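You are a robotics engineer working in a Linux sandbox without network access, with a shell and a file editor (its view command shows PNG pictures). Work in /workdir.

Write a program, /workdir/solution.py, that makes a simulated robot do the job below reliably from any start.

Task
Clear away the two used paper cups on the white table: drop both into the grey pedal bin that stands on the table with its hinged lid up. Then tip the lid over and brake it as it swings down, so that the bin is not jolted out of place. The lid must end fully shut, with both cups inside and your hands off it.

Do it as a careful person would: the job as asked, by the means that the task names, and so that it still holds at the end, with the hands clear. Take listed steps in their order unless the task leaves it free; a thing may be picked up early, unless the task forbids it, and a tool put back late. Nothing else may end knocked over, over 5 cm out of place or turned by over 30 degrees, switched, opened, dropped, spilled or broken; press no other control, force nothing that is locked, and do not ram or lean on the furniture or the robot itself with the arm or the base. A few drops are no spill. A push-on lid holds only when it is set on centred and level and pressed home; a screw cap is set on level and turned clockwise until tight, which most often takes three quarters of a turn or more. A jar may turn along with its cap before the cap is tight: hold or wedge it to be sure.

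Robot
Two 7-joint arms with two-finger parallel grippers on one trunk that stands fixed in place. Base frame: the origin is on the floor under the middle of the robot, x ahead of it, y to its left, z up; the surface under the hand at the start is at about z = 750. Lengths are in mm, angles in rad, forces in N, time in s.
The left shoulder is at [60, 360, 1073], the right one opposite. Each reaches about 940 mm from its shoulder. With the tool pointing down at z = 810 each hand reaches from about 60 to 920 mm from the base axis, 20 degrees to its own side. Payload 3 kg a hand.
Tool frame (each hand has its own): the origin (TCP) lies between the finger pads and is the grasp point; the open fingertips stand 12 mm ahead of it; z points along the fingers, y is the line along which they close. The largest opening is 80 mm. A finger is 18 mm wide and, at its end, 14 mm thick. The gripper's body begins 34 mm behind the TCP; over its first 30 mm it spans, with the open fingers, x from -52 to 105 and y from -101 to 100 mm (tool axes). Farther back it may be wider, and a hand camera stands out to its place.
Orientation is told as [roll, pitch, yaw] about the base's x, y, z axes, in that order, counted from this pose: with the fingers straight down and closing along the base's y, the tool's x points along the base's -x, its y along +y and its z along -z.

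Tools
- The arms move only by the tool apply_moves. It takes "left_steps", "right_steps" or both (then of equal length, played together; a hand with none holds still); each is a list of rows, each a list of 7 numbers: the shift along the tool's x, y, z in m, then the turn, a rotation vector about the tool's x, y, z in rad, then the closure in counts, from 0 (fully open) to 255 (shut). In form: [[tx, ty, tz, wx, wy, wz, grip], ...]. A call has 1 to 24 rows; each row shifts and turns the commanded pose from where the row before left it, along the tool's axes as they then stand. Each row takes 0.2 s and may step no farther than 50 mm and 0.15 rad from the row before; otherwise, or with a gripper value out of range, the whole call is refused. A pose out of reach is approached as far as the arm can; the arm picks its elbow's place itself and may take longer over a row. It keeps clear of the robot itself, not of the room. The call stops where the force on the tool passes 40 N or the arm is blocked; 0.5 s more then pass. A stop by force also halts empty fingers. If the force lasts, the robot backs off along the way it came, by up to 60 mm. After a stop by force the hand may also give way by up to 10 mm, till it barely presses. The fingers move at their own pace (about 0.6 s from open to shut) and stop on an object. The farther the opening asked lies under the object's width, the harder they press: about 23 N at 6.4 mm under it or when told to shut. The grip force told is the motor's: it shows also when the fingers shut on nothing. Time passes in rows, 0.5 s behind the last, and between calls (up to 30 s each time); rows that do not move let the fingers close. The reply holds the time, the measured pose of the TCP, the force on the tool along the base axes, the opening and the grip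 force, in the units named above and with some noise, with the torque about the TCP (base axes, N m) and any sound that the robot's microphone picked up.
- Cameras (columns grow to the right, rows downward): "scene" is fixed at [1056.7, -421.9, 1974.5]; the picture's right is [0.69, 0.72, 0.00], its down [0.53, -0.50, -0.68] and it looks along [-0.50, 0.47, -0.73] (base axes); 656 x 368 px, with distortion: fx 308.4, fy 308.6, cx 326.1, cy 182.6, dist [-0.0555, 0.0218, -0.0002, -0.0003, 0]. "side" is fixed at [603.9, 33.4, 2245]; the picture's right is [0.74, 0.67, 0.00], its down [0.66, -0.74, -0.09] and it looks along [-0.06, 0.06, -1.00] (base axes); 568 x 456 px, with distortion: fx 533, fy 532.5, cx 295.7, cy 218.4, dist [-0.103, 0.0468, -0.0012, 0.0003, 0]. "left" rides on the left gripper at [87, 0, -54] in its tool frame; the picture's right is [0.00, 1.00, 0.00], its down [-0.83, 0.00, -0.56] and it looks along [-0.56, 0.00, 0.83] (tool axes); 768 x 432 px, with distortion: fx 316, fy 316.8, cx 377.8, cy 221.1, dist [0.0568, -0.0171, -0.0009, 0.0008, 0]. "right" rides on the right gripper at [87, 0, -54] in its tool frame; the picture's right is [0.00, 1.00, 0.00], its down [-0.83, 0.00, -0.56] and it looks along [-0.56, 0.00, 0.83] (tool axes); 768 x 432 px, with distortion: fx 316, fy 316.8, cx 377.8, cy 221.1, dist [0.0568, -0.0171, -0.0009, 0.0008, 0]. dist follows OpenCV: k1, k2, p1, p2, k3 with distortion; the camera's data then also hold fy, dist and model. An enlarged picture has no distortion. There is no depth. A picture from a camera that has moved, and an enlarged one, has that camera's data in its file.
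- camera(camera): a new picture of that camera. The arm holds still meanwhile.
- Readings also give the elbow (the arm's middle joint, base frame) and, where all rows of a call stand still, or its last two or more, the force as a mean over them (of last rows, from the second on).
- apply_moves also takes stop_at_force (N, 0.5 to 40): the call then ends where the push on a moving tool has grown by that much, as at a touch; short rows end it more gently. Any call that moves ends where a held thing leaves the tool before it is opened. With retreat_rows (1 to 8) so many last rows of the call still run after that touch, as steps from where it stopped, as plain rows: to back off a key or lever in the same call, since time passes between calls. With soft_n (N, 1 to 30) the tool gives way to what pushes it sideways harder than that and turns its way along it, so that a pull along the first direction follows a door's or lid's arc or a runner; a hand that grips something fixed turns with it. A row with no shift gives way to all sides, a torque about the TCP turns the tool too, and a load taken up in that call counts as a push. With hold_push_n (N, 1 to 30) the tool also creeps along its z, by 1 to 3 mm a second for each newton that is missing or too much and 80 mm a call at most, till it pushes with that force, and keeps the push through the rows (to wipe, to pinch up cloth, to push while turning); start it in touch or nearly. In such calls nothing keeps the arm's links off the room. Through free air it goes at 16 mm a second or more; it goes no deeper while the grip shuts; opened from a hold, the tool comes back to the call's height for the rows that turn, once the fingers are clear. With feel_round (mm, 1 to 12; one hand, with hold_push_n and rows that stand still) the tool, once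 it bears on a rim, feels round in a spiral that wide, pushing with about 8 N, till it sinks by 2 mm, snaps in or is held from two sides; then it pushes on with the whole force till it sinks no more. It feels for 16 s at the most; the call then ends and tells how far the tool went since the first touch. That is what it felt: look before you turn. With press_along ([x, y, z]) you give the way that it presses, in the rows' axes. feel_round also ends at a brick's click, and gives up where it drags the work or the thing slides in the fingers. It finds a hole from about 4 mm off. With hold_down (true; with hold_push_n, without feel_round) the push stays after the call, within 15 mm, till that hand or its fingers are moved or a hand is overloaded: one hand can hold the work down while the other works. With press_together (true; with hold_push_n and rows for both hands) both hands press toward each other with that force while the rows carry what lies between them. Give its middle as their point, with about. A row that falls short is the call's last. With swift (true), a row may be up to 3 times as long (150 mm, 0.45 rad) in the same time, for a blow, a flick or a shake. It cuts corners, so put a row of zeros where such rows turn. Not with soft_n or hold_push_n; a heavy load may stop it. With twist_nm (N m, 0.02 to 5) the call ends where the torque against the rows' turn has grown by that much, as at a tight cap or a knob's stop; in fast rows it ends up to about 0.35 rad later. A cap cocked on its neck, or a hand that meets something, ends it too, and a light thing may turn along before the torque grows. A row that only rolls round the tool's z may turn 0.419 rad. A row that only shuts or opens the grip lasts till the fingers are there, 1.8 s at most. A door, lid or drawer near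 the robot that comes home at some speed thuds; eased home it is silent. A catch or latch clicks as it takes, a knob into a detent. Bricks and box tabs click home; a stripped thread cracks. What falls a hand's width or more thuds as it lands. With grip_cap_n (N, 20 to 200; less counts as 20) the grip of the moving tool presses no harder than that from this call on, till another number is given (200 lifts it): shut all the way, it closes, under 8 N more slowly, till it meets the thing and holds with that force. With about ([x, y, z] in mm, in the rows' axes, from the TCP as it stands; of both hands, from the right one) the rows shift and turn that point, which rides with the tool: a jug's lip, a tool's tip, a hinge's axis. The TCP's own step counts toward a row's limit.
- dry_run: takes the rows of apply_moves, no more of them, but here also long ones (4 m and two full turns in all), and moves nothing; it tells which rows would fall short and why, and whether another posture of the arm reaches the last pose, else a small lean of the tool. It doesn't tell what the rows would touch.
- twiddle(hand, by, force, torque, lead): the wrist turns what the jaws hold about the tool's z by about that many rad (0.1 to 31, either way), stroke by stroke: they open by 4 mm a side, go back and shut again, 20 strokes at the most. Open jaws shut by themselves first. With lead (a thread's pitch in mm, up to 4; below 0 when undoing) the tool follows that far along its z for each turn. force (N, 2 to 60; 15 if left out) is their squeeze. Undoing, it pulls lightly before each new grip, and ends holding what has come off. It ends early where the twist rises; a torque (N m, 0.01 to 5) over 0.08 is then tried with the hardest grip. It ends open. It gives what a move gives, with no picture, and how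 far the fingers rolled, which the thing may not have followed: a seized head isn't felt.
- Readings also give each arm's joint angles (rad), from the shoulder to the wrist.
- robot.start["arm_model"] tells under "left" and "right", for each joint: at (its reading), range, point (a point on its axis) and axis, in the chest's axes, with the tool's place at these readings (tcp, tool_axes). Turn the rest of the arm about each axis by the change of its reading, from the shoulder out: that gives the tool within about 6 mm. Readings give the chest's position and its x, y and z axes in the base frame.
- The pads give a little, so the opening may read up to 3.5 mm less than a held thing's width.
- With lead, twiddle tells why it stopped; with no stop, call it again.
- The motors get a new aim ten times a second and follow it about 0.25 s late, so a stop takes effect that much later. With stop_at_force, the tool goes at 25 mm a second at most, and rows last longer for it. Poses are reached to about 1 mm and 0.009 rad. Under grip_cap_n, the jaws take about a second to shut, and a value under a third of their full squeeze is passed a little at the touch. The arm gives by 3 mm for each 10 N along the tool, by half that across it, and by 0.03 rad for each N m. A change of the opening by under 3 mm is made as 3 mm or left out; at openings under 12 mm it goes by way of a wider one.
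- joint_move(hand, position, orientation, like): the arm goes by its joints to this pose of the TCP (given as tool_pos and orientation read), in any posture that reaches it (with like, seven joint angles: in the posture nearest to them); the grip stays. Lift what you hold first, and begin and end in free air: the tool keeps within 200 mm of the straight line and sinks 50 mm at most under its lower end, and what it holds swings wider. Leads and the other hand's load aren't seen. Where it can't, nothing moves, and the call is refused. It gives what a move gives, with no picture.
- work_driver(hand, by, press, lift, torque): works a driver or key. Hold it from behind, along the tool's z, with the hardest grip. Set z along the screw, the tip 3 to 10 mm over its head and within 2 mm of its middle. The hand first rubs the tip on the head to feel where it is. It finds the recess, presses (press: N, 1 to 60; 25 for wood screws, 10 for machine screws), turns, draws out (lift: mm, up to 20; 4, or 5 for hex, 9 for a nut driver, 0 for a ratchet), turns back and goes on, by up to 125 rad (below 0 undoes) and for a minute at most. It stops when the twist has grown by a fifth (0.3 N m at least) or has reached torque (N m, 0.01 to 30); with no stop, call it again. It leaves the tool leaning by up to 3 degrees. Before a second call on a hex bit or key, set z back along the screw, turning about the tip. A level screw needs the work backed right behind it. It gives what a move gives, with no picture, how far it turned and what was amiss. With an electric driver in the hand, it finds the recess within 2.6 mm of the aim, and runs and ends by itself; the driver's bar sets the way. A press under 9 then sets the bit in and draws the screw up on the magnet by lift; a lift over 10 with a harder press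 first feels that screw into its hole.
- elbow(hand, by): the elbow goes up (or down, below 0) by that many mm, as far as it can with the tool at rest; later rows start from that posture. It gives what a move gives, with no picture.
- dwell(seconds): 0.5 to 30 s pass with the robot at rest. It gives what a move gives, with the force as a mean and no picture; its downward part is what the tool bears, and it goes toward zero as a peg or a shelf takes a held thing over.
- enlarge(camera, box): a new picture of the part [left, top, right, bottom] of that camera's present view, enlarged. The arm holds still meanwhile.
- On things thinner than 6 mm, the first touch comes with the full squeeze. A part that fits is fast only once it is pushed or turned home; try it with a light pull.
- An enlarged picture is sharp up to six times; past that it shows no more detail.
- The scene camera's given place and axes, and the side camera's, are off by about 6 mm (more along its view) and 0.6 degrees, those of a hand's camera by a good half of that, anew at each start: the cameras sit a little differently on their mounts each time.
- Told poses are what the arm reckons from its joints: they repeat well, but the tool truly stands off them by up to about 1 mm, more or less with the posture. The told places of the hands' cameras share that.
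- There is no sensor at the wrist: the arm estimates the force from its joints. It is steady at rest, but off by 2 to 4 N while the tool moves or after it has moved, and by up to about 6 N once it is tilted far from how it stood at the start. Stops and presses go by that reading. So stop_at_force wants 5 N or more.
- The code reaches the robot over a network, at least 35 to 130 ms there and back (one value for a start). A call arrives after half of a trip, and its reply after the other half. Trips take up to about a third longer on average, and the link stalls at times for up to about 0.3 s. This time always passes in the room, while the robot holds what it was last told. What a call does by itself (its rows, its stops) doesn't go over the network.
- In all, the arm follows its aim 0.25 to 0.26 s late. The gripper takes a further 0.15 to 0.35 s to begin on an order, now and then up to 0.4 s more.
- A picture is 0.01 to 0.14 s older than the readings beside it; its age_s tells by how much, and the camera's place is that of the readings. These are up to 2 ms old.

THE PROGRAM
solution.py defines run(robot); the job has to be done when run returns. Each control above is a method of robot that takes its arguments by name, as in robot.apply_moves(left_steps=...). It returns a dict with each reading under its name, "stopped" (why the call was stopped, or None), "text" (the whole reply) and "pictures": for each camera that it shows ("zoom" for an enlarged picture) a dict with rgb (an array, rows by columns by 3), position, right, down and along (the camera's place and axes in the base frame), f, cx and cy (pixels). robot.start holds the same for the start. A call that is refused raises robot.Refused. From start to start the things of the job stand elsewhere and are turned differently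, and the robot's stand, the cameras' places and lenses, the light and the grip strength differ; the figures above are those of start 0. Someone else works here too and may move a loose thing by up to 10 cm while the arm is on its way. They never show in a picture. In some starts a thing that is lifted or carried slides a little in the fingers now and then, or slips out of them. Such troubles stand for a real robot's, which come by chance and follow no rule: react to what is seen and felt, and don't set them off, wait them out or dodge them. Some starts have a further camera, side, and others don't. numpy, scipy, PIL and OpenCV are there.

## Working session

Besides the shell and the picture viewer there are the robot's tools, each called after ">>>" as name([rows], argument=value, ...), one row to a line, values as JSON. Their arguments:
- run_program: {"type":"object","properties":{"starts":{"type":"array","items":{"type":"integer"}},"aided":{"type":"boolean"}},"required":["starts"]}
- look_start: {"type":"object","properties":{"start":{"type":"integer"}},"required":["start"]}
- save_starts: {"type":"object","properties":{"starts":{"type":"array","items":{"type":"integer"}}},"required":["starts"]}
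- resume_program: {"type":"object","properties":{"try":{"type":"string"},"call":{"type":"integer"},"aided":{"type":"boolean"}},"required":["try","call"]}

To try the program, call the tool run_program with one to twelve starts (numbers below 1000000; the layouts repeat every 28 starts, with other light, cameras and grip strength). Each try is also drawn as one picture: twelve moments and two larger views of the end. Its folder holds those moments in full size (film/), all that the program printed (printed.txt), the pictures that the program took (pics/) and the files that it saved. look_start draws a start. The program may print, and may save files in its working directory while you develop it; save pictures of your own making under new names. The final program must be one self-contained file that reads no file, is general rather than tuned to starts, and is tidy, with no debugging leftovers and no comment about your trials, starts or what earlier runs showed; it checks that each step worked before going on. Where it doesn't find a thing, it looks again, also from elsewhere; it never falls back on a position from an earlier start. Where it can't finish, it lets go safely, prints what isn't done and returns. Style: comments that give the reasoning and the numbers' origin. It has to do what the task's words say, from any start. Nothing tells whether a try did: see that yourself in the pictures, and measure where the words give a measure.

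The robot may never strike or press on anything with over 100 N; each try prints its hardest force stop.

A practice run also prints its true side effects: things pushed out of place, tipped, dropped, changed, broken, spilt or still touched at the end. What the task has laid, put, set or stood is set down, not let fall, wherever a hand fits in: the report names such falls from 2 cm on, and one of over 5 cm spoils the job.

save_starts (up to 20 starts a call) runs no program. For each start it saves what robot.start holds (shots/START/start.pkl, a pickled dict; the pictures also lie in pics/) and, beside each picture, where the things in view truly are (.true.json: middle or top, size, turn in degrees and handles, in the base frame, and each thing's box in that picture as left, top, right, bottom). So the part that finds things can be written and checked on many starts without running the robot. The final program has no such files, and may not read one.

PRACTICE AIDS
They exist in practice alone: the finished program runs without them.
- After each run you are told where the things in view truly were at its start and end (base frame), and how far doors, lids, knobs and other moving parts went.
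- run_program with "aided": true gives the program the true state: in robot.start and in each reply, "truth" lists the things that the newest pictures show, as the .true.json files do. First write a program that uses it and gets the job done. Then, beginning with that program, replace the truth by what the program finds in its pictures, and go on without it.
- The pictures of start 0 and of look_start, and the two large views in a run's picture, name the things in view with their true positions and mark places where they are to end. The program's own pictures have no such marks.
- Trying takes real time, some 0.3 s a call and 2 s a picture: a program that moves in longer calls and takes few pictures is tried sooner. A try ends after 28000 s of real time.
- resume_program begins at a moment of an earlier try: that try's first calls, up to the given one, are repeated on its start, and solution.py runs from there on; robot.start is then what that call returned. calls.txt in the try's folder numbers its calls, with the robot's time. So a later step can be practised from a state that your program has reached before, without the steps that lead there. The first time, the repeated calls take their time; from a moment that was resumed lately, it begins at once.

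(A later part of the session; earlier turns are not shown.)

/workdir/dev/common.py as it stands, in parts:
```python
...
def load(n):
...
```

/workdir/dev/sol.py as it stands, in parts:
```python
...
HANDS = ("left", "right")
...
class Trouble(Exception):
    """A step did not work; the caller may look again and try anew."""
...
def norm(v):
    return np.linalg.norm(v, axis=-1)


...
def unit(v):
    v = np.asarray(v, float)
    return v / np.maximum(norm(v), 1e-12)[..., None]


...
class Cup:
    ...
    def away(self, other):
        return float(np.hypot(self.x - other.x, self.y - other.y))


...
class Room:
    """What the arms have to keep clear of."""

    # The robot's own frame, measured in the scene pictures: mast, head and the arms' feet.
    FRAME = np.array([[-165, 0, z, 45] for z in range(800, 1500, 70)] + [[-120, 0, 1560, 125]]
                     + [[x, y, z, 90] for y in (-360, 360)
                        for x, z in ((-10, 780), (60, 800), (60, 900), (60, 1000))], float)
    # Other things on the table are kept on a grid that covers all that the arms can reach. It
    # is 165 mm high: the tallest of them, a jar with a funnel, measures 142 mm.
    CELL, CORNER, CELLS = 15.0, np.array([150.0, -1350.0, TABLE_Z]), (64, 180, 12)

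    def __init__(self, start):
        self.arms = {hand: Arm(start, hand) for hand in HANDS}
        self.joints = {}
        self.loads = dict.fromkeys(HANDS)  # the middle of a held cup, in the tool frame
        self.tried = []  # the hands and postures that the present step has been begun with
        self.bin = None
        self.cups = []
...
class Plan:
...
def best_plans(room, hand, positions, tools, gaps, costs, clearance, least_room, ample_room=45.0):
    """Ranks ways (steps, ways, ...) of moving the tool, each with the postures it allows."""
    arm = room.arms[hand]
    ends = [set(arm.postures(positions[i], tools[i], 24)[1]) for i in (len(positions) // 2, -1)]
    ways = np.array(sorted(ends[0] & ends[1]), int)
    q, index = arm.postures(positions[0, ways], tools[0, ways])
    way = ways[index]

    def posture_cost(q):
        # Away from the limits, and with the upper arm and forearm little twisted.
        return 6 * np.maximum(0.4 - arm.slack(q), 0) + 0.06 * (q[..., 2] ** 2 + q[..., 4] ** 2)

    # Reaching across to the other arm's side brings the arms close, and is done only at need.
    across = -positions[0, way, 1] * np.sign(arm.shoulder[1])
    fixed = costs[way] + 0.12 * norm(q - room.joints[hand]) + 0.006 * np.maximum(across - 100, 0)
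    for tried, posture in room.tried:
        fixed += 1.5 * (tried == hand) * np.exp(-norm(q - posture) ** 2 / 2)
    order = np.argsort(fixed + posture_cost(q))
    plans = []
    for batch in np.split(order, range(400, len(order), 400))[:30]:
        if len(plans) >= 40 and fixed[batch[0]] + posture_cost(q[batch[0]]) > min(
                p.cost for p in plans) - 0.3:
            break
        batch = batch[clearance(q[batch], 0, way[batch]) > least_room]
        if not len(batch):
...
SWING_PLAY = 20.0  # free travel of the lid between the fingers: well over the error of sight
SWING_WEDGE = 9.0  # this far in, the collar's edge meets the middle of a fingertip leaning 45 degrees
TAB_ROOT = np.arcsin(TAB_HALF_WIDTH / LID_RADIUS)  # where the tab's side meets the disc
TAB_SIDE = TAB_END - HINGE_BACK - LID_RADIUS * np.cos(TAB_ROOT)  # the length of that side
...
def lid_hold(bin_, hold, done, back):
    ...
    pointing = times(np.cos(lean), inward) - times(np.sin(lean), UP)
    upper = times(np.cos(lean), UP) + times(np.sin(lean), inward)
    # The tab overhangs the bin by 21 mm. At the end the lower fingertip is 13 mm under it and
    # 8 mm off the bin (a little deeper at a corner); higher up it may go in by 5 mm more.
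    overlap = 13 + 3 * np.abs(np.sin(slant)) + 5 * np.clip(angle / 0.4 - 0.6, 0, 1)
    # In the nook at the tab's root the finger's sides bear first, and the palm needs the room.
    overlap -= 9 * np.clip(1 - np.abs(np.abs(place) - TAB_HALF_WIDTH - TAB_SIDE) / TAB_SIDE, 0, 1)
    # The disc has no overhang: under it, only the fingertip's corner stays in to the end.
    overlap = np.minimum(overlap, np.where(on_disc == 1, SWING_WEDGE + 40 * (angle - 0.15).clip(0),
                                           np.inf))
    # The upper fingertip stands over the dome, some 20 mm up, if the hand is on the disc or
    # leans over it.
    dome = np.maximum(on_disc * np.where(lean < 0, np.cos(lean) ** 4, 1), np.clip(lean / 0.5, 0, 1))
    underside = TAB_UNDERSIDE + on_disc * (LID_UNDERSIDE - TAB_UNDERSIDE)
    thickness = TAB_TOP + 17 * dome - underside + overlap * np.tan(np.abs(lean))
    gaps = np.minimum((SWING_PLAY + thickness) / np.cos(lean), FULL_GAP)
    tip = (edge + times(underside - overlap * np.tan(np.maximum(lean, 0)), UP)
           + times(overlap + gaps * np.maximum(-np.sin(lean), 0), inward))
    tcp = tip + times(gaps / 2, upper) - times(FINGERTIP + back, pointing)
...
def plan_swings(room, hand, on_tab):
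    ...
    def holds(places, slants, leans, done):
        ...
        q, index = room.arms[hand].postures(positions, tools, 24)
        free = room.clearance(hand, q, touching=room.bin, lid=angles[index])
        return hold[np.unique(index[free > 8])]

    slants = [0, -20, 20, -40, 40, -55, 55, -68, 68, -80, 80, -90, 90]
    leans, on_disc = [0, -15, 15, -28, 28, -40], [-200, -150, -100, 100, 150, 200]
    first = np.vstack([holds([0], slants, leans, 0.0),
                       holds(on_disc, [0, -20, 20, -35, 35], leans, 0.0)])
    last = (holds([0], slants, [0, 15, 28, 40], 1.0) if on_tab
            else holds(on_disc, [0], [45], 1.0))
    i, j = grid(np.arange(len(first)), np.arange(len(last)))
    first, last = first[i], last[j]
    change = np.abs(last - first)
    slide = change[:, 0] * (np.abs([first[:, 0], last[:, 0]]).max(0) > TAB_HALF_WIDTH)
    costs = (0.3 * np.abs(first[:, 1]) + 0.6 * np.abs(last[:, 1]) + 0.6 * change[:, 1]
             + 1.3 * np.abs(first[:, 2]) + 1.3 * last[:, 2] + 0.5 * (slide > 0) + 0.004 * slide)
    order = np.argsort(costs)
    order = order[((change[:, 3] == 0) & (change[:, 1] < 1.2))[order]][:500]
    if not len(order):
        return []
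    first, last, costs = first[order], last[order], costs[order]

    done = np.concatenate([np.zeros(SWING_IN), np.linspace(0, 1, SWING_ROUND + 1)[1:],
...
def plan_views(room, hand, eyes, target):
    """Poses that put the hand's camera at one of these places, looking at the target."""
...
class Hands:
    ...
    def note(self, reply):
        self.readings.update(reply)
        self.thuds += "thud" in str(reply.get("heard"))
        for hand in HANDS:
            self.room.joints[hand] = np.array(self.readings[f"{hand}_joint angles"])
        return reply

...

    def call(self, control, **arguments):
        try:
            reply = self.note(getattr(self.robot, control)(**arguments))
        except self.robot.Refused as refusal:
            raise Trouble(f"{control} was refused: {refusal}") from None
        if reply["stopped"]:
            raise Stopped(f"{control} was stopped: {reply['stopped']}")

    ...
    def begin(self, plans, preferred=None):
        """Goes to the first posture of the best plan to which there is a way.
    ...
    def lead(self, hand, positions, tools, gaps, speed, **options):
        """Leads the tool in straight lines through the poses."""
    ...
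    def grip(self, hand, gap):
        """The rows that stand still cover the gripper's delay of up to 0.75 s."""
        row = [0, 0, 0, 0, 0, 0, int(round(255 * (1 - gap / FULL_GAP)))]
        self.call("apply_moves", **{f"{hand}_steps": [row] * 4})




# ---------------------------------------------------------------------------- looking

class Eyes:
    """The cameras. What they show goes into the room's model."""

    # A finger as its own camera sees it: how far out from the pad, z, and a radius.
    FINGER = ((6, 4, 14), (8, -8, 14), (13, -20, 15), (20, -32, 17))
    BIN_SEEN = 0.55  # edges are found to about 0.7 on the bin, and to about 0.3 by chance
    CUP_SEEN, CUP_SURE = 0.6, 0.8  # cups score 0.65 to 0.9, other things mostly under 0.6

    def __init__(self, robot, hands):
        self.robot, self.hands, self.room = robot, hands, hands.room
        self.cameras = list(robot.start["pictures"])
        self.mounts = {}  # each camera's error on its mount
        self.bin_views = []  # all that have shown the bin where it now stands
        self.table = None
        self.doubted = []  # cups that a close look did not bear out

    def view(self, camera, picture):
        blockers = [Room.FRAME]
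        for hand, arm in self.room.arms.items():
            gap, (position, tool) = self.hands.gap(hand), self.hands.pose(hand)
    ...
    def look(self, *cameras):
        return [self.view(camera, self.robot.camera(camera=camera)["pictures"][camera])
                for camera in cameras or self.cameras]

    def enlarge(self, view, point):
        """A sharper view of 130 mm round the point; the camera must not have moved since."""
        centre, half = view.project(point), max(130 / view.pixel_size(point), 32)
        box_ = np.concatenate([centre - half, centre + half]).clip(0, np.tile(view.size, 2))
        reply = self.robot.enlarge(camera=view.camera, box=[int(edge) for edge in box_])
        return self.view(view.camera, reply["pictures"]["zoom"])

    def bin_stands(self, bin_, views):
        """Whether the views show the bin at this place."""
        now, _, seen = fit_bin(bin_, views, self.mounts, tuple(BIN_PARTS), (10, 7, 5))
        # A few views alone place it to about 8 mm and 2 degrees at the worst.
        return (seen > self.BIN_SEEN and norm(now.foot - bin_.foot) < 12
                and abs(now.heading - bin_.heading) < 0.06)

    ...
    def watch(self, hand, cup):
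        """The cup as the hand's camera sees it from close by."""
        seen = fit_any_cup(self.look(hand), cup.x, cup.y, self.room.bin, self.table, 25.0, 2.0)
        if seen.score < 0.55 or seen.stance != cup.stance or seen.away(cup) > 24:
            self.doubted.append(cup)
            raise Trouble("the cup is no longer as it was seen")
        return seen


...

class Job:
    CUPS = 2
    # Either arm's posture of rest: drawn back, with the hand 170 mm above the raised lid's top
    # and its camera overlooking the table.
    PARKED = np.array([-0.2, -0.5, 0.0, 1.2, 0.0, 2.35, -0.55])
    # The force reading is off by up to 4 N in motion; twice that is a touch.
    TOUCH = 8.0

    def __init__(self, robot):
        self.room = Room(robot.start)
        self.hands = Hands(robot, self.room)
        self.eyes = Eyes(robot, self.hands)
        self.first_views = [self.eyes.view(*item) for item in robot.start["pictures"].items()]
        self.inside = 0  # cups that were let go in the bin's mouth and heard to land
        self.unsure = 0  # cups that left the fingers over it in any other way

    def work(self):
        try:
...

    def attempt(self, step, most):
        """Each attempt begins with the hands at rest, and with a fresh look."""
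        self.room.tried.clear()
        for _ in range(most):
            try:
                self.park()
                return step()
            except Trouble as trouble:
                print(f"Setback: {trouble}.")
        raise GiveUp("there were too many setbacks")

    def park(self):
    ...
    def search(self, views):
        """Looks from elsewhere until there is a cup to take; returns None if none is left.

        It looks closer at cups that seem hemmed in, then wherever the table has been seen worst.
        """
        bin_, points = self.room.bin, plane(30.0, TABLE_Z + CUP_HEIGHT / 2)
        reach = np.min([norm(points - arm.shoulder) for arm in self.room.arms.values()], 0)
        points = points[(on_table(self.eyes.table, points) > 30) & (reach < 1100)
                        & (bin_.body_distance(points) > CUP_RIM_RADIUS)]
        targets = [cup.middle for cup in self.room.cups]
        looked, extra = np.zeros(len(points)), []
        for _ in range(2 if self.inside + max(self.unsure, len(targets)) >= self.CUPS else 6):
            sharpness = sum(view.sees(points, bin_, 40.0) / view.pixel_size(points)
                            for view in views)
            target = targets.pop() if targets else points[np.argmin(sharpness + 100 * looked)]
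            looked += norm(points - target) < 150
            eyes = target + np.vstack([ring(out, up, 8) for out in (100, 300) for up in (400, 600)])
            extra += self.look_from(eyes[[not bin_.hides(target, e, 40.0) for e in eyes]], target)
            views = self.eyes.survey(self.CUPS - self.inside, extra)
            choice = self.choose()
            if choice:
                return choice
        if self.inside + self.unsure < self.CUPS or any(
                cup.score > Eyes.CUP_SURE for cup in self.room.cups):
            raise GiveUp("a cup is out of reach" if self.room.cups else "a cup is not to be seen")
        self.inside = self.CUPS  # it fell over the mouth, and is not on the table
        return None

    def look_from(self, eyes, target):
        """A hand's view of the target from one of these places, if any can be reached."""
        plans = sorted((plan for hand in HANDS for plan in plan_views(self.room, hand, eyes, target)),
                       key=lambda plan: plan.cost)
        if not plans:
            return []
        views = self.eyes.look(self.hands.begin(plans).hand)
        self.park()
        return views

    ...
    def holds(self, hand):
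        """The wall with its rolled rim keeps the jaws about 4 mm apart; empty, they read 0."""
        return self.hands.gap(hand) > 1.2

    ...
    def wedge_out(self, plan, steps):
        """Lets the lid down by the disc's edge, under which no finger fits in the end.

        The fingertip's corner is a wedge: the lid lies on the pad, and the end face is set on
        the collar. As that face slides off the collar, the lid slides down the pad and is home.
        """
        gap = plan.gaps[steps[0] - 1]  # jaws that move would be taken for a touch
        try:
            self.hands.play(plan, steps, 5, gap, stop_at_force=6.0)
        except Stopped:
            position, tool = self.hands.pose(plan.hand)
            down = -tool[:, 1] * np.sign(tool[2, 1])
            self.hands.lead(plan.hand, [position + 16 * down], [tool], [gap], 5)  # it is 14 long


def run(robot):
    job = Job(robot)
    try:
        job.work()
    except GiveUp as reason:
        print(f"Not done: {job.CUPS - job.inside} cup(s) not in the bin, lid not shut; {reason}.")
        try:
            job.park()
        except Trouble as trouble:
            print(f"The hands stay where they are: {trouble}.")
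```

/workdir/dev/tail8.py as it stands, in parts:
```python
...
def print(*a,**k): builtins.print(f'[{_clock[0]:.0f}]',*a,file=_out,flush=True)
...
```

>>> run_program(starts=[105,133,2,11,24,16], aided=true)

```text
start 105: the program ran to its end; ended at 272 s after 147 calls; force stops 0; side effects: none; picture: runs/024_start105/film.png
truly, at the start (base frame, mm): paper cup middle [441.0, 193.0, 793.0], turned -28.0 degrees; bin top [869.0, 438.0, 774.0], turned 48.0 degrees; paper cup middle [473.0, 509.0, 793.0], turned -96.0 degrees; pedal bin lid middle [760.0, 538.0, 1224.0], turned to 94.0 degrees (shut 0.0, open 94.0)
truly, at the end (base frame, mm): pedal bin lid middle [870.0, 437.0, 1113.0], turned to -0.0 degrees (shut 0.0, open 94.0)
truly, parts that move: pedal bin lid turns from 0 (shut) to 94 (open) degrees: 94 at the start, -0 to 94 on the way, -0 at the end; pedal turns from 0 (shut) to 6 (open) degrees: -0 at the start, -0 to -0 on the way, -0 at the end

start 133: the program ran to its end; ended at 280 s after 153 calls; force stops 0; side effects: none; picture: runs/024_start133/film.png
truly, at the start (base frame, mm): paper cup middle [441.0, 193.0, 793.0], turned -28.0 degrees; paper cup middle [473.0, 509.0, 793.0], turned -96.0 degrees; pedal bin lid middle [760.0, 538.0, 1224.0], turned to 94.0 degrees (shut 0.0, open 94.0)
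truly, at the end (base frame, mm): pedal bin lid middle [870.0, 437.0, 1113.0], turned to -0.0 degrees (shut 0.0, open 94.0)
truly, parts that move: pedal bin lid turns from 0 (shut) to 94 (open) degrees: 94 at the start, -0 to 94 on the way, -0 at the end; pedal turns from 0 (shut) to 6 (open) degrees: -0 at the start, -0 to -0 on the way, -0 at the end

start 2: the program ran to its end; ended at 253 s after 148 calls; force stops 0; side effects: none; picture: runs/024_start2/film.png
truly, at the start (base frame, mm): paper cup middle [395.0, -226.0, 793.0], turned 72.0 degrees; bin top [624.0, -6.0, 774.0], turned 171.0 degrees; paper cup middle [357.0, 191.0, 793.0], turned 42.0 degrees; pedal bin lid middle [600.0, -152.0, 1224.0], turned to 94.0 degrees (shut 0.0, open 94.0)
truly, at the end (base frame, mm): pedal bin lid middle [624.0, -5.0, 1113.0], turned to -0.0 degrees (shut 0.0, open 94.0)
truly, parts that move: pedal bin lid turns from 0 (shut) to 94 (open) degrees: 94 at the start, -0 to 94 on the way, -0 at the end; pedal turns from 0 (shut) to 6 (open) degrees: -0 at the start, -0 to -0 on the way, -0 at the end

start 11: the program ran to its end; ended at 283 s after 145 calls; force stops 0; side effects: none; picture: runs/024_start11/film.png
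truly, at the start (base frame, mm): paper cup middle [678.0, -218.0, 793.0], turned -157.0 degrees; bin top [545.0, 49.0, 774.0], turned -24.0 degrees; paper cup middle [291.0, 31.0, 793.0], turned 15.0 degrees; pedal bin lid middle [606.0, 184.0, 1224.0], turned to 94.0 degrees (shut 0.0, open 94.0)
truly, at the end (base frame, mm): pedal bin lid middle [545.0, 48.0, 1113.0], turned to -0.0 degrees (shut 0.0, open 94.0)
truly, parts that move: pedal bin lid turns from 0 (shut) to 94 (open) degrees: 94 at the start, -0 to 94 on the way, -0 at the end; pedal turns from 0 (shut) to 6 (open) degrees: -0 at the start, -0 to -0 on the way, -0 at the end

start 24: the program ran to its end; ended at 309 s after 143 calls; force stops 0; side effects: none; picture: runs/024_start24/film.png
truly, at the start (base frame, mm): paper cup middle [340.0, -199.0, 793.0], turned -27.0 degrees; bin top [654.0, 139.0, 774.0], turned 47.0 degrees; paper cup middle [335.0, 378.0, 793.0], turned -71.0 degrees; pedal bin lid middle [546.0, 240.0, 1224.0], turned to 94.0 degrees (shut 0.0, open 94.0)
truly, at the end (base frame, mm): pedal bin lid middle [655.0, 138.0, 1113.0], turned to -0.0 degrees (shut 0.0, open 94.0)
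truly, parts that move: pedal bin lid turns from 0 (shut) to 94 (open) degrees: 94 at the start, -0 to 94 on the way, -0 at the end; pedal turns from 0 (shut) to 6 (open) degrees: -0 at the start, -0 to -0 on the way, -0 at the end

start 16: the program ran to its end; ended at 252 s after 142 calls; force stops 0; side effects: none; picture: runs/024_start16/film.png
truly, at the start (base frame, mm): paper cup middle [986.0, 339.0, 793.0], turned 46.0 degrees; bin top [698.0, -56.0, 774.0], turned -97.0 degrees; paper cup middle [809.0, -292.0, 793.0], turned 91.0 degrees; pedal bin lid middle [845.0, -74.0, 1224.0], turned to 94.0 degrees (shut 0.0, open 94.0)
truly, at the end (base frame, mm): pedal bin lid middle [697.0, -56.0, 1113.0], turned to -0.0 degrees (shut 0.0, open 94.0)
truly, parts that move: pedal bin lid turns from 0 (shut) to 94 (open) degrees: 94 at the start, -0 to 94 on the way, -0 at the end; pedal turns from 0 (shut) to 6 (open) degrees: -0 at the start, -0 to -0 on the way, -0 at the end
```

```bash
cd /workdir && for d in runs/024_start*; do echo "== $d"; grep -i "relay\|setback\|thud\|lid\|survey\|stopped" $d/out.txt | sed 's/\[\[.*//; s/  */ /g' | cut -c1-100; done
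```

```text
== runs/024_start105
[6] survey 2 ['upr(437,194) s0.89 e4', 'upr(471,508) s0.86 e2'] 17s
[6] forced relay 201 [581. 8. 813.]
[50] apply_moves thud stopped in row 9 (left hand): the held thing left the tool; the commanded pose
[51] Setback: the cup slipped out of the fingers.
[60] survey 2 ['upr(437,191) s0.89 e4', 'upr(491,531) s0.87 e2'] 9s
[113] apply_moves thud None 
[127] survey 1 ['upr(441,194) s0.89 e1'] 8s
[178] apply_moves thud None 
[191] survey 0 [] 9s
[191] lid 94 true 94.0
[218] lid 58 true 58.0
[221] true lid 33.8
[226] Setback: forced.
[233] lid 90 true 90.0
[252] lid 58 true 57.6
[261] apply_moves None stopped in row 12 (left hand): the force on the tool changed by as much as wa
[271] lid 0 true -0.0
== runs/024_start11
[8] survey 2 ['upr(676,-218) s0.89 e2', 'upr(287,30) s0.89 e4'] 16s
[8] forced relay 27 [ 378. -234. 813.]
[87] survey 2 ['upr(676,-218) s0.89 e2', 'upr(403,-298) s0.88 e1'] 7s
[126] apply_moves thud None 
[136] survey 1 ['upr(404,-298) s0.88 e1'] 6s
[175] apply_moves thud None 
[184] survey 0 [] 7s
[184] lid 94 true 94.0
[213] lid 60 true 60.1
[217] true lid 36.5
[226] Setback: forced.
[232] lid 94 true 94.0
[256] lid 60 true 60.2
[282] lid 0 true -0.0
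== runs/024_start133
[6] survey 2 ['upr(441,190) s0.90 e3', 'upr(471,509) s0.88 e2'] 15s
[6] forced relay 202 [581. 8. 813.]
[70] survey 2 ['upr(441,192) s0.90 e1', 'upr(552,0) s0.88 e2'] 9s
[126] apply_moves thud None 
[139] survey 1 ['upr(441,192) s0.90 e1'] 8s
[190] apply_moves thud None 
[202] survey 0 [] 8s
[202] lid 94 true 94.0
[228] lid 58 true 58.1
[230] true lid 34.0
[236] Setback: forced.
[242] lid 90 true 90.3
[260] lid 58 true 58.0
[269] apply_moves None stopped in row 16 (left hand): the force on the tool changed by as much as wa
[280] lid 0 true -0.0
== runs/024_start16
[8] survey 2 ['upr(809,-297) s0.89 e5', 'upr(984,335) s0.89 e4'] 19s
[8] forced relay 181 [368. 100. 813.]
[40] Setback: the cup is no longer as it was seen.
[50] survey 2 ['upr(983,339) s0.88 e3', 'upr(753,-335) s0.88 e3'] 10s
[94] apply_moves thud None 
[104] survey 1 ['upr(983,339) s0.89 e3'] 9s
[143] apply_moves thud None 
[153] survey 0 [] 8s
[153] lid 94 true 94.0
[182] lid 62 true 60.8
[186] true lid 37.4
[195] Setback: forced.
[203] lid 94 true 94.0
[225] lid 62 true 61.1
[251] lid 0 true -0.0
== runs/024_start2
[7] survey 2 ['upr(396,-226) s0.89 e1', 'upr(357,190) s0.88 e1'] 17s
[7] forced relay 218 [466. 228. 813.]
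[40] Setback: the cup is no longer as it was seen.
[54] survey 2 ['upr(396,-226) s0.90 e1', 'upr(396,105) s0.89 e1'] 8s
[96] apply_moves thud None 
[105] survey 1 ['upr(396,-226) s0.90 e1'] 9s
[152] apply_moves thud None 
[164] survey 0 [] 9s
[164] lid 94 true 94.0
[191] lid 60 true 60.3
[195] true lid 36.8
[204] Setback: forced.
[210] lid 94 true 94.0
[229] lid 60 true 60.6
[253] lid 0 true -0.0
== runs/024_start24
[7] survey 2 ['upr(332,376) s0.90 e4', 'upr(340,-202) s0.88 e3'] 17s
[7] forced relay 172 [382. 0. 813.]
[46] Setback: the cup is no longer as it was seen.
[56] survey 2 ['upr(367,-102) s0.89 e2', 'upr(332,376) s0.89 e4'] 9s
[113] apply_moves thud None 
[123] survey 1 ['upr(332,376) s0.89 e4'] 8s
[189] Setback: the arm has no clear way there.
[211] apply_moves thud None 
[220] survey 0 [] 7s
[220] lid 94 true 94.0
[245] lid 62 true 60.4
[249] true lid 36.8
[257] Setback: forced.
[265] lid 94 true 94.0
[285] lid 62 true 60.5
[309] lid 0 true -0.0
```

>>> look_start(start=3)

```text
clock: 0.0
left_tool_pos: [303.0, 144.9, 1520.8]
left_orientation: [0.0, 0.0, -0.002]
left_wrist_force: [0.0, 0.0, 0.0]
left_moment: [0.0, 0.0, 0.0]
left_finger_gap: 80.0
left_grip_force: 0.1
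left_joint angles: [0.475, -0.192, 0.176, 0.976, 0.049, 2.354, 0.681]
left_elbow: [71.1, 338.1, 1399.1]
right_tool_pos: [314.0, -119.6, 1520.8]
right_orientation: [0.0, 0.0, 0.0]
right_wrist_force: [0.0, 0.0, 0.0]
right_moment: [0.0, 0.0, 0.0]
right_finger_gap: 80.0
right_grip_force: 0.0
right_joint angles: [0.567, -0.094, 0.161, 0.866, 0.023, 2.368, 0.742]
right_elbow: [96.1, -320.8, 1395.1]
chest position: [-0.0, 0.2, 1072.9]
chest axes: [[1.0, 0.0, 0.0], [0.0, 1.0, 0.0], [0.0, 0.0, 1.0]]
pictures: runs/025_start3/pics/000_scene.png, runs/025_start3/pics/000_right.png, runs/025_start3/pics/000_left.png, runs/025_start3/pics/000_side.png
```

View /workdir/runs/025_start3/pics/000_scene.png

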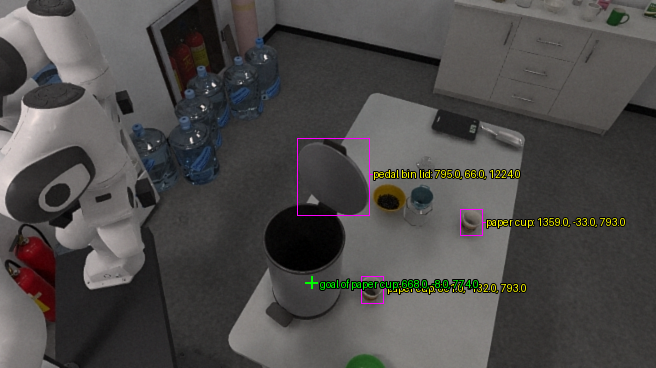

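View /workdir/runs/025_start3/pics/000_side.png

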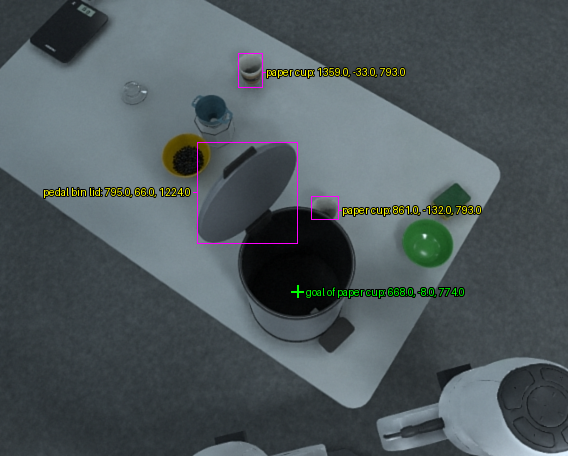

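```bash
cd /workdir && cat dev/common.py; ls shots | tr '\n' ' '; cd dev; python - <<'E'
from common import *
import numpy as np
for n in range(28):
    s,t=load(n)
    cups=[x['centre'][:2] for x in t if x['name']=='paper cup']
    d=[min(np.linalg.norm(np.array([*c,793])-[60,y,1073]) for y in (360,-360)) for c in cups]
    print(n,cups,np.round(d))
E
```

```text
import pickle, json, glob, os, numpy as np, cv2
def load(n):
    s=pickle.load(open(f'/workdir/shots/{n}/start.pkl','rb'))
    T={}
    cups=[];b=None;lid=None
    for f in sorted(glob.glob(f'/workdir/shots/{n}/pics/*.true.json')):
        for t in json.load(open(f))['things']:
            if t['name']=='paper cup':
                if not any(c['centre']==t['centre'] for c in cups): cups.append(t)
            elif t['name']=='bin': b=t
            elif 'lid' in t['name']: lid=t
            else: pass
    return s,dict(cups=cups,bin=b,lid=lid)
def true_bin(t):
    from sol import Bin
    l=t['lid']; f=np.array([-l['axis'][1],l['axis'][0]]); f/=np.linalg.norm(f)
    c=np.array(l['pivot'][:2])+125*f
    if t['bin']: c=np.array(t['bin']['top'][:2],float); 
    d=c-np.array(l['pivot'][:2]); h=np.arctan2(*(f+d/np.linalg.norm(d))[::-1])
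    return Bin(c[0],c[1],h)
PARK={'left':np.array([-0.5,-0.5,0,1.25,0,2.0,0.]),'right':np.array([-0.5,-0.5,0,1.25,0,2.0,0.])}

def blockers(room,readings,camera):
    from sol import HANDS
    out=[room.FRAME]
    for h in HANDS:
        a=room.arms[h]; q=np.array(readings[h+'_joint angles']); g=readings[h+'_finger_gap']
        S=np.c_[a.spheres(q,g),a.radii]
        if h==camera:
            from scipy.spatial.transform import Rotation
            R=Rotation.from_euler('xyz',readings[h+'_orientation']).as_matrix()@np.diag([-1.,1,-1]); p=np.array(readings[h+'_tool_pos'])
            F=np.array([[0,s*(g/2+o),z,r] for s in(-1,1) for o,z,r in((6,4,14),(8,-8,14),(13,-20,15),(20,-32,17))]); F[:,:3]=F[:,:3]@R.T+p
            S=np.vstack([S[:a.link_count-2],F])
        out.append(S)
    return np.vstack(out)
def views_of(n,park=False):
    from sol import Room,View
    if n<40: s,t=load(n); sets=[(s,s['pictures'])]
    else:
        L=pickle.load(open(glob.glob(f'/workdir/runs/*_start{n}/log.pkl')[0],'rb')); s=L['start']; t=load(n%28)[1]
        t['cups']=list({tuple(x['centre']):x for r in L['shots'].values() for x in r['truth'] if x['name']=='paper cup'}.values())
        sets=[(s,s['pictures']),(L['readings'],{k:r['pictures'][k] for k,r in L['shots'].items()})]
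    room=Room(s); V=[]
    for rd,P in sets:
        for k,p in P.items():
            v=View(k,p,blockers(room,rd,k)); v.rgb=p['rgb']; V.append(v)
    return room,V,t
SURVEYS=[56,57,58,59,60,61,62,63,64,65,66,67,68,71,72,73,77,82]
FALLEN=[84,86,90,112,114,118,121]
0 1 10 11 12 13 14 15 16 17 18 19 2 20 21 22 23 24 25 26 27 28 29 3 30 31 32 33 34 35 36 37 38 39 4 5 6 7 8 9 Traceback (most recent call last):
  File "<stdin>", line 5, in <module>
TypeError: string indices must be integers, not 'str'
```

```bash
cd /workdir && cp -r src dev/src_before_tidy && python - <<'E'
def sub(p,*pairs):
    s=open(p).read()
    for a,b in pairs:
        assert s.count(a)==1,(p,a,s.count(a))
        s=s.replace(a,b)
    open(p,'w').write(s)

sub('src/b_plan.py',
('''    # Other things on the table are kept on a grid that covers all that the arms can reach. It
    # is 165 mm high: the tallest of them, a jar with a funnel, measures 142 mm.
''','''    # Other things on the table are kept on a grid that covers all that the arms can reach. It
    # is 165 mm high, which takes in bowls, mugs and jars.
'''),
('''SWING_WEDGE = 9.0  # this far in, the collar's edge meets the middle of a fingertip leaning 45 degrees
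''','''SWING_WEDGE = 9.0  # so far in, a fingertip leaning by 45 degrees has its face on the collar
'''),
('''    overlap = np.minimum(overlap, np.where(on_disc == 1, SWING_WEDGE + 40 * (angle - 0.15).clip(0),
                                           np.inf))
''','''    wedge = SWING_WEDGE + 40 * np.maximum(angle - 0.15, 0)
    overlap = np.where(on_disc == 1, np.minimum(overlap, wedge), overlap)
'''),
('''    last = (holds([0], slants, [0, 15, 28, 40], 1.0) if on_tab
            else holds(on_disc, [0], [45], 1.0))
''','''    last = holds([0], slants, [0, 15, 28, 40], 1.0) if on_tab else holds(on_disc, [0], [45], 1.0)
'''),
('''    costs = (0.3 * np.abs(first[:, 1])''','''    # A straight, flat hold that stays the same all the way leaves the most room for error.
    costs = (0.3 * np.abs(first[:, 1])'''),
('''    """Ranks ways (steps, ways, ...) of moving the tool, each with the postures it allows."""
''','''    """Ranks ways (steps, ways, ...) of moving the tool, each with the postures it allows.

    Costs have no unit. One stands for about 20 degrees of lean at a cup, for 0.5 rad of joint
    motion within one step, or for the loss of half the room between ample and least.
    """
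'''),
('''    for tried, posture in room.tried:
''','''    for tried, posture in room.tried:  # what has failed is not simply done again
'''),
)

sub('src/d_move.py',
('''    def call(self, control, **arguments):
        try:
            reply = self.note(getattr(self.robot, control)(**arguments))
        except self.robot.Refused as refusal:
            raise Trouble(f"{control} was refused: {refusal}") from None
        if reply["stopped"]:
''','''    def ask(self, control, **arguments):
        try:
            return getattr(self.robot, control)(**arguments)
        except self.robot.Refused as refusal:
            raise Trouble(f"{control} was refused: {refusal}") from None

    def call(self, control, **arguments):
        reply = self.note(self.ask(control, **arguments))
        if reply["stopped"]:
'''),
('''        self.thuds += "thud" in str(reply.get("heard"))
''','''        self.thuds += "thud" in str(reply.get("heard"))
'''),
('''        self.call("apply_moves", **{f"{hand}_steps": [row] * 4})




''','''        self.call("apply_moves", **{f"{hand}_steps": [row] * 4})


'''),
('''    BIN_SEEN = 0.55  # edges are found to about 0.7 on the bin, and to about 0.3 by chance
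    CUP_SEEN, CUP_SURE = 0.6, 0.8  # cups score 0.65 to 0.9, other things mostly under 0.6

    def __init__(self, robot, hands):
        self.robot, self.hands, self.room = robot, hands, hands.room
        self.cameras = list(robot.start["pictures"])
''','''    BIN_SEEN = 0.55  # over half of the model's edges; a cluttered room offers a quarter by chance
    # A match of 1 is perfect. A cup that is small or half hidden in the picture may come down
    # to what a like thing reaches, so between these two marks a closer look decides.
    CUP_SEEN, CUP_SURE = 0.6, 0.8

    def __init__(self, hands, cameras):
        self.hands, self.room, self.cameras = hands, hands.room, cameras
'''),
('''        return [self.view(camera, self.robot.camera(camera=camera)["pictures"][camera])
''','''        return [self.view(camera, self.hands.ask("camera", camera=camera)["pictures"][camera])
'''),
('''        reply = self.robot.enlarge(camera=view.camera, box=[int(edge) for edge in box_])
''','''        reply = self.hands.ask("enlarge", camera=view.camera, box=[int(edge) for edge in box_])
'''),
('''        # A few views alone place it to about 8 mm and 2 degrees at the worst.
''','''        # The cameras' errors on their mounts allow for about 8 mm and 2 degrees.
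'''),
('''        if seen.score < 0.55 or seen.stance''','''        # A best match at the very edge of the search means that the cup stands farther off.
        if seen.score < 0.55 or seen.stance'''),
)

sub('src/e_job.py',
('''class Job:
''','''class Job:
    """The steps in their order, each with its check and its way out of trouble."""

'''),
('''Eyes(robot, self.hands)''','''Eyes(self.hands, list(robot.start["pictures"]))'''),
('''        self.unsure = 0  # cups that left the fingers over it in any other way
''','''        self.unsure = 0  # cups that left the fingers over it in any other way
        self.shut = False  # whether the lid has been seen shut
'''),
('''    def attempt(self, step, most):''','''    def give_up(self, reason):
        """Tells what is left to do, and takes the hands away."""
        undone = [f"{self.CUPS - self.inside} of the cups not in the bin"] * (self.inside < self.CUPS)
        print(f"Not done: {', '.join(undone + ['the lid not seen shut'])}, because {reason}.")
        try:
            self.park()
        except Trouble as trouble:
            print(f"The hands stay where they are: {trouble}.")

    def attempt(self, step, most):'''),
('''        self.shut = False  # whether the lid has been seen shut
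''',''),
('''        plans = sorted((plan for hand in HANDS for plan in plan_views(self.room, hand, eyes, target)),
                       key=lambda plan: plan.cost)
        if not plans:
            return []
        views = self.eyes.look(self.hands.begin(plans).hand)
''','''        plans = [plan for hand in HANDS for plan in plan_views(self.room, hand, eyes, target)]
        if not plans:
            return []
        views = self.eyes.look(self.hands.begin(sorted(plans, key=lambda plan: plan.cost)).hand)
'''),
('''        self.inside = self.CUPS  # it fell over the mouth, and is not on the table
''','''        print("A cup fell at the bin's mouth and is not on the table: it is taken to be inside.")
        self.inside = self.CUPS
'''),
('''    except GiveUp as reason:
        print(f"Not done: {job.CUPS - job.inside} cup(s) not in the bin, lid not shut; {reason}.")
        try:
            job.park()
        except Trouble as trouble:
            print(f"The hands stay where they are: {trouble}.")
''','''    except Exception as reason:  # whatever the reason, the robot is to be left safe
        job.give_up(reason)
'''),
('''            self.hands.lead(plan.hand, [position + 16 * down], [tool], [gap], 5)  # it is 14 long
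''','''            # The face is 14 mm long.
            self.hands.lead(plan.hand, [position + 16 * down], [tool], [gap], 5)
'''),
)
E
cat > dev/build.sh <<'E'
#!/bin/bash
cd /workdir/src; python - <<'P'
import glob
open('/workdir/dev/sol.py','w').write('\n\n\n'.join(open(f).read().strip('\n') for f in sorted(glob.glob('[a-e]_*.py')))+'\n')
P
if [ "$1" == "final" ]; then cp /workdir/dev/sol.py /workdir/solution.py; elif [ -n "$1" ]; then cat /workdir/dev/sol.py /workdir/dev/$1 > /workdir/solution.py; fi
E
dev/build.sh final; awk 'length>100{print FILENAME": "FNR": "length}' src/*.py; python -m pyflakes solution.py; python -m pycodestyle --max-line-length=100 solution.py | head; grep -n "^def \|^class \|    def " solution.py | wc -l; python - <<'E'
import re,ast
s=open('/workdir/solution.py').read()
t=ast.parse(s)
names=set()
for n in ast.walk(t):
    if isinstance(n,(ast.FunctionDef,ast.ClassDef)): names.add(n.name)
    if isinstance(n,ast.Name) and n.id.isupper(): names.add(n.id)
print([n for n in names if len(re.findall(r'\b'+n+r'\b',s))<2])
E
```

```text
src/e_job.py: 33: 102
135
['run']
python3.13: No module named pyflakes
python3.13: No module named pycodestyle
```

```bash
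cd /workdir && python - <<'E'
def sub(p,*pairs):
    s=open(p).read()
    for a,b in pairs:
        assert s.count(a)==1,(p,a,s.count(a))
        s=s.replace(a,b)
    open(p,'w').write(s)
sub('src/e_job.py',
('''        undone = [f"{self.CUPS - self.inside} of the cups not in the bin"] * (self.inside < self.CUPS)
        print(f"Not done: {', '.join(undone + ['the lid not seen shut'])}, because {reason}.")
''','''        print(f"Not done, because {reason}: {self.inside} of {self.CUPS} cups are in the bin, "
              "and the lid has not been seen shut.")
'''))
sub('src/d_move.py',
('''        self.call("apply_moves", **{f"{hand}_steps": [row] * 4})
''','''        self.note(self.ask("apply_moves", **{f"{hand}_steps": [row] * 4}))
'''))
E
dev/build.sh final; python -c "import ast;ast.parse(open('/workdir/solution.py').read())"; cat > dev/sumu.sh <<'E'
#!/bin/bash
for d in /workdir/runs/$1_start*; do echo -n "== ${d##*_}: "; cat $d/printed.txt | cut -c1-110 | tr '\n' ';'; echo; done
E
chmod +x dev/sumu.sh
```

```text
(no output)
```

>>> run_program(starts=[1008,1009,1010,1011,1012,1013,1014,1015,1016,1017,1018,1019])

```text
start 1008: the program ran to its end; ended at 200 s after 102 calls; force stops 0; side effects: none; picture: runs/026_start1008/film.png
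truly, at the start (base frame, mm): paper cup middle [394.0, -148.0, 793.0], turned -152.0 degrees; bin top [790.0, 147.0, 774.0], turned 34.0 degrees; paper cup middle [487.0, 112.0, 793.0], turned 24.0 degrees; pedal bin lid middle [707.0, 270.0, 1224.0], turned to 94.0 degrees (shut 0.0, open 94.0)
truly, at the end (base frame, mm): pedal bin lid middle [791.0, 146.0, 1113.0], turned to -0.0 degrees (shut 0.0, open 94.0)
truly, parts that move: pedal bin lid turns from 0 (shut) to 94 (open) degrees: 94 at the start, -0 to 94 on the way, -0 at the end; pedal turns from 0 (shut) to 6 (open) degrees: -0 at the start, -0 to -0 on the way, -0 at the end

start 1009: the program ran to its end; ended at 186 s after 97 calls; force stops 0; side effects: none; picture: runs/026_start1009/film.png
truly, at the start (base frame, mm): paper cup middle [273.0, -124.0, 793.0], turned -8.0 degrees; paper cup middle [364.0, 200.0, 793.0], turned -79.0 degrees; pedal bin lid middle [753.0, -156.0, 1224.0], turned to 94.0 degrees (shut 0.0, open 94.0)
truly, at the end (base frame, mm): pedal bin lid middle [604.0, -164.0, 1113.0], turned to -0.0 degrees (shut 0.0, open 94.0)
truly, parts that move: pedal bin lid turns from 0 (shut) to 94 (open) degrees: 94 at the start, -0 to 94 on the way, -0 at the end; pedal turns from 0 (shut) to 6 (open) degrees: -0 at the start, -0 to -0 on the way, -0 at the end

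start 1010: the program ran to its end; ended at 182 s after 106 calls; force stops 0; side effects: none; picture: runs/026_start1010/film.png
truly, at the start (base frame, mm): paper cup middle [395.0, -226.0, 793.0], turned 72.0 degrees; bin top [624.0, -6.0, 774.0], turned 171.0 degrees; paper cup middle [357.0, 191.0, 793.0], turned 42.0 degrees; pedal bin lid middle [600.0, -152.0, 1224.0], turned to 94.0 degrees (shut 0.0, open 94.0)
truly, at the end (base frame, mm): pedal bin lid middle [624.0, -5.0, 1113.0], turned to -0.0 degrees (shut 0.0, open 94.0)
truly, parts that move: pedal bin lid turns from 0 (shut) to 94 (open) degrees: 94 at the start, -0 to 94 on the way, -0 at the end; pedal turns from 0 (shut) to 6 (open) degrees: -0 at the start, -0 to -0 on the way, -0 at the end

start 1011: the program ran to its end; ended at 79 s after 45 calls; force stops 0; side effects: none; picture: runs/026_start1011/film.png
truly, at the start (base frame, mm): paper cup middle [1359.0, -33.0, 793.0], turned -42.0 degrees; paper cup middle [861.0, -132.0, 793.0], turned -85.0 degrees; pedal bin lid middle [795.0, 66.0, 1224.0], turned to 94.0 degrees (shut 0.0, open 94.0)
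truly, at the end (base frame, mm): paper cup middle [1359.0, -33.0, 793.0], turned -42.0 degrees; pedal bin lid middle [795.0, 66.0, 1224.0], turned to 94.0 degrees (shut 0.0, open 94.0)
truly, parts that move: pedal bin lid turns from 0 (shut) to 94 (open) degrees: 94 at the start, 94 to 94 on the way, 94 at the end; pedal turns from 0 (shut) to 6 (open) degrees: -0 at the start, -0 to -0 on the way, -0 at the end
Not done, because a cup is out of reach: 1 of 2 cups are in the bin, and the lid has not been seen shut.

start 1012: the program ran to its end; ended at 217 s after 118 calls; force stops 0; side effects: none; picture: runs/026_start1012/film.png
truly, at the start (base frame, mm): paper cup middle [307.0, -86.0, 793.0], turned -24.0 degrees; bin top [716.0, 3.0, 774.0], turned -117.0 degrees; paper cup middle [316.0, 43.0, 793.0], turned 47.0 degrees; pedal bin lid middle [848.0, -63.0, 1224.0], turned to 94.0 degrees (shut 0.0, open 94.0)
truly, at the end (base frame, mm): pedal bin lid middle [715.0, 3.0, 1113.0], turned to -0.0 degrees (shut 0.0, open 94.0)
truly, parts that move: pedal bin lid turns from 0 (shut) to 94 (open) degrees: 94 at the start, -0 to 94 on the way, -0 at the end; pedal turns from 0 (shut) to 6 (open) degrees: -0 at the start, -0 to -0 on the way, -0 at the end
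Setback: the cup is no longer as it was seen.

start 1013: the program ran to its end; ended at 170 s after 100 calls; force stops 0; side effects: none; picture: runs/026_start1013/film.png
truly, at the start (base frame, mm): paper cup middle [418.0, -166.0, 793.0], turned 160.0 degrees; bin top [570.0, 117.0, 774.0], turned 8.0 degrees; paper cup middle [253.0, 253.0, 793.0], turned 97.0 degrees; pedal bin lid middle [549.0, 263.0, 1224.0], turned to 94.0 degrees (shut 0.0, open 94.0)
truly, at the end (base frame, mm): pedal bin lid middle [570.0, 116.0, 1113.0], turned to -0.0 degrees (shut 0.0, open 94.0)
truly, parts that move: pedal bin lid turns from 0 (shut) to 94 (open) degrees: 94 at the start, -0 to 94 on the way, -0 at the end; pedal turns from 0 (shut) to 6 (open) degrees: -0 at the start, -0 to -0 on the way, -0 at the end

start 1014: the program ran to its end; ended at 189 s after 101 calls; force stops 0; side effects: none; picture: runs/026_start1014/film.png
truly, at the start (base frame, mm): paper cup middle [438.0, -117.0, 793.0], turned -170.0 degrees; bin top [726.0, 57.0, 774.0], turned 37.0 degrees; paper cup middle [324.0, 166.0, 793.0], turned 41.0 degrees; pedal bin lid middle [638.0, 176.0, 1224.0], turned to 94.0 degrees (shut 0.0, open 94.0)
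truly, at the end (base frame, mm): pedal bin lid middle [727.0, 56.0, 1113.0], turned to -0.0 degrees (shut 0.0, open 94.0)
truly, parts that move: pedal bin lid turns from 0 (shut) to 94 (open) degrees: 94 at the start, -0 to 94 on the way, -0 at the end; pedal turns from 0 (shut) to 6 (open) degrees: -0 at the start, -0 to -0 on the way, -0 at the end

start 1015: the program ran to its end; ended at 214 s after 119 calls; force stops 0; side effects: none; picture: runs/026_start1015/film.png
truly, at the start (base frame, mm): paper cup middle [308.0, -424.0, 793.0], turned -175.0 degrees; bin top [782.0, -114.0, 774.0], turned -120.0 degrees; paper cup middle [318.0, 198.0, 793.0], turned 65.0 degrees; pedal bin lid middle [911.0, -187.0, 1224.0], turned to 94.0 degrees (shut 0.0, open 94.0)
truly, at the end (base frame, mm): pedal bin lid middle [781.0, -114.0, 1113.0], turned to -0.0 degrees (shut 0.0, open 94.0)
truly, parts that move: pedal bin lid turns from 0 (shut) to 94 (open) degrees: 94 at the start, -0 to 94 on the way, -0 at the end; pedal turns from 0 (shut) to 6 (open) degrees: -0 at the start, -0 to -0 on the way, -0 at the end
Setback: the cup is no longer as it was seen.

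start 1016: the program ran to its end; ended at 176 s after 101 calls; force stops 0; side effects: none; picture: runs/026_start1016/film.png
truly, at the start (base frame, mm): paper cup middle [383.0, -436.0, 793.0], turned 139.0 degrees; bin top [750.0, 2.0, 774.0], turned -126.0 degrees; paper cup middle [287.0, 151.0, 793.0], turned -82.0 degrees; pedal bin lid middle [870.0, -85.0, 1224.0], turned to 94.0 degrees (shut 0.0, open 94.0)
truly, at the end (base frame, mm): pedal bin lid middle [749.0, 3.0, 1113.0], turned to -0.0 degrees (shut 0.0, open 94.0)
truly, parts that move: pedal bin lid turns from 0 (shut) to 94 (open) degrees: 94 at the start, -0 to 94 on the way, -0 at the end; pedal turns from 0 (shut) to 6 (open) degrees: -0 at the start, -0 to -0 on the way, -0 at the end

start 1017: the program ran to its end; ended at 189 s after 103 calls; force stops 0; side effects: none; picture: runs/026_start1017/film.png
truly, at the start (base frame, mm): paper cup middle [446.0, -180.0, 793.0], turned 11.0 degrees; bin top [798.0, -42.0, 774.0], turned 10.0 degrees; paper cup middle [452.0, 165.0, 793.0], turned -99.0 degrees; pedal bin lid middle [772.0, 104.0, 1224.0], turned to 94.0 degrees (shut 0.0, open 94.0)
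truly, at the end (base frame, mm): pedal bin lid middle [798.0, -43.0, 1113.0], turned to -0.0 degrees (shut 0.0, open 94.0)
truly, parts that move: pedal bin lid turns from 0 (shut) to 94 (open) degrees: 94 at the start, -0 to 94 on the way, -0 at the end; pedal turns from 0 (shut) to 6 (open) degrees: -0 at the start, -0 to -0 on the way, -0 at the end

start 1018: the program ran to its end; ended at 201 s after 104 calls; force stops 0; side effects: none; picture: runs/026_start1018/film.png
truly, at the start (base frame, mm): paper cup middle [835.0, -152.0, 793.0], turned 159.0 degrees; bin top [321.0, -602.0, 774.0], turned -98.0 degrees; paper cup middle [867.0, -580.0, 793.0], turned -74.0 degrees; pedal bin lid middle [468.0, -622.0, 1224.0], turned to 94.0 degrees (shut 0.0, open 94.0)
truly, at the end (base frame, mm): pedal bin lid middle [320.0, -602.0, 1113.0], turned to -0.0 degrees (shut 0.0, open 94.0)
truly, parts that move: pedal bin lid turns from 0 (shut) to 94 (open) degrees: 94 at the start, -0 to 94 on the way, -0 at the end; pedal turns from 0 (shut) to 6 (open) degrees: -0 at the start, -0 to -0 on the way, -0 at the end

start 1019: the program ran to its end; ended at 164 s after 95 calls; force stops 0; side effects: none; picture: runs/026_start1019/film.png
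truly, at the start (base frame, mm): paper cup middle [678.0, -218.0, 793.0], turned -157.0 degrees; bin top [545.0, 49.0, 774.0], turned -24.0 degrees; paper cup middle [291.0, 31.0, 793.0], turned 15.0 degrees; pedal bin lid middle [606.0, 184.0, 1224.0], turned to 94.0 degrees (shut 0.0, open 94.0)
truly, at the end (base frame, mm): pedal bin lid middle [545.0, 48.0, 1113.0], turned to -0.0 degrees (shut 0.0, open 94.0)
truly, parts that move: pedal bin lid turns from 0 (shut) to 94 (open) degrees: 94 at the start, -0 to 94 on the way, -0 at the end; pedal turns from 0 (shut) to 6 (open) degrees: -0 at the start, -0 to -0 on the way, -0 at the end
```

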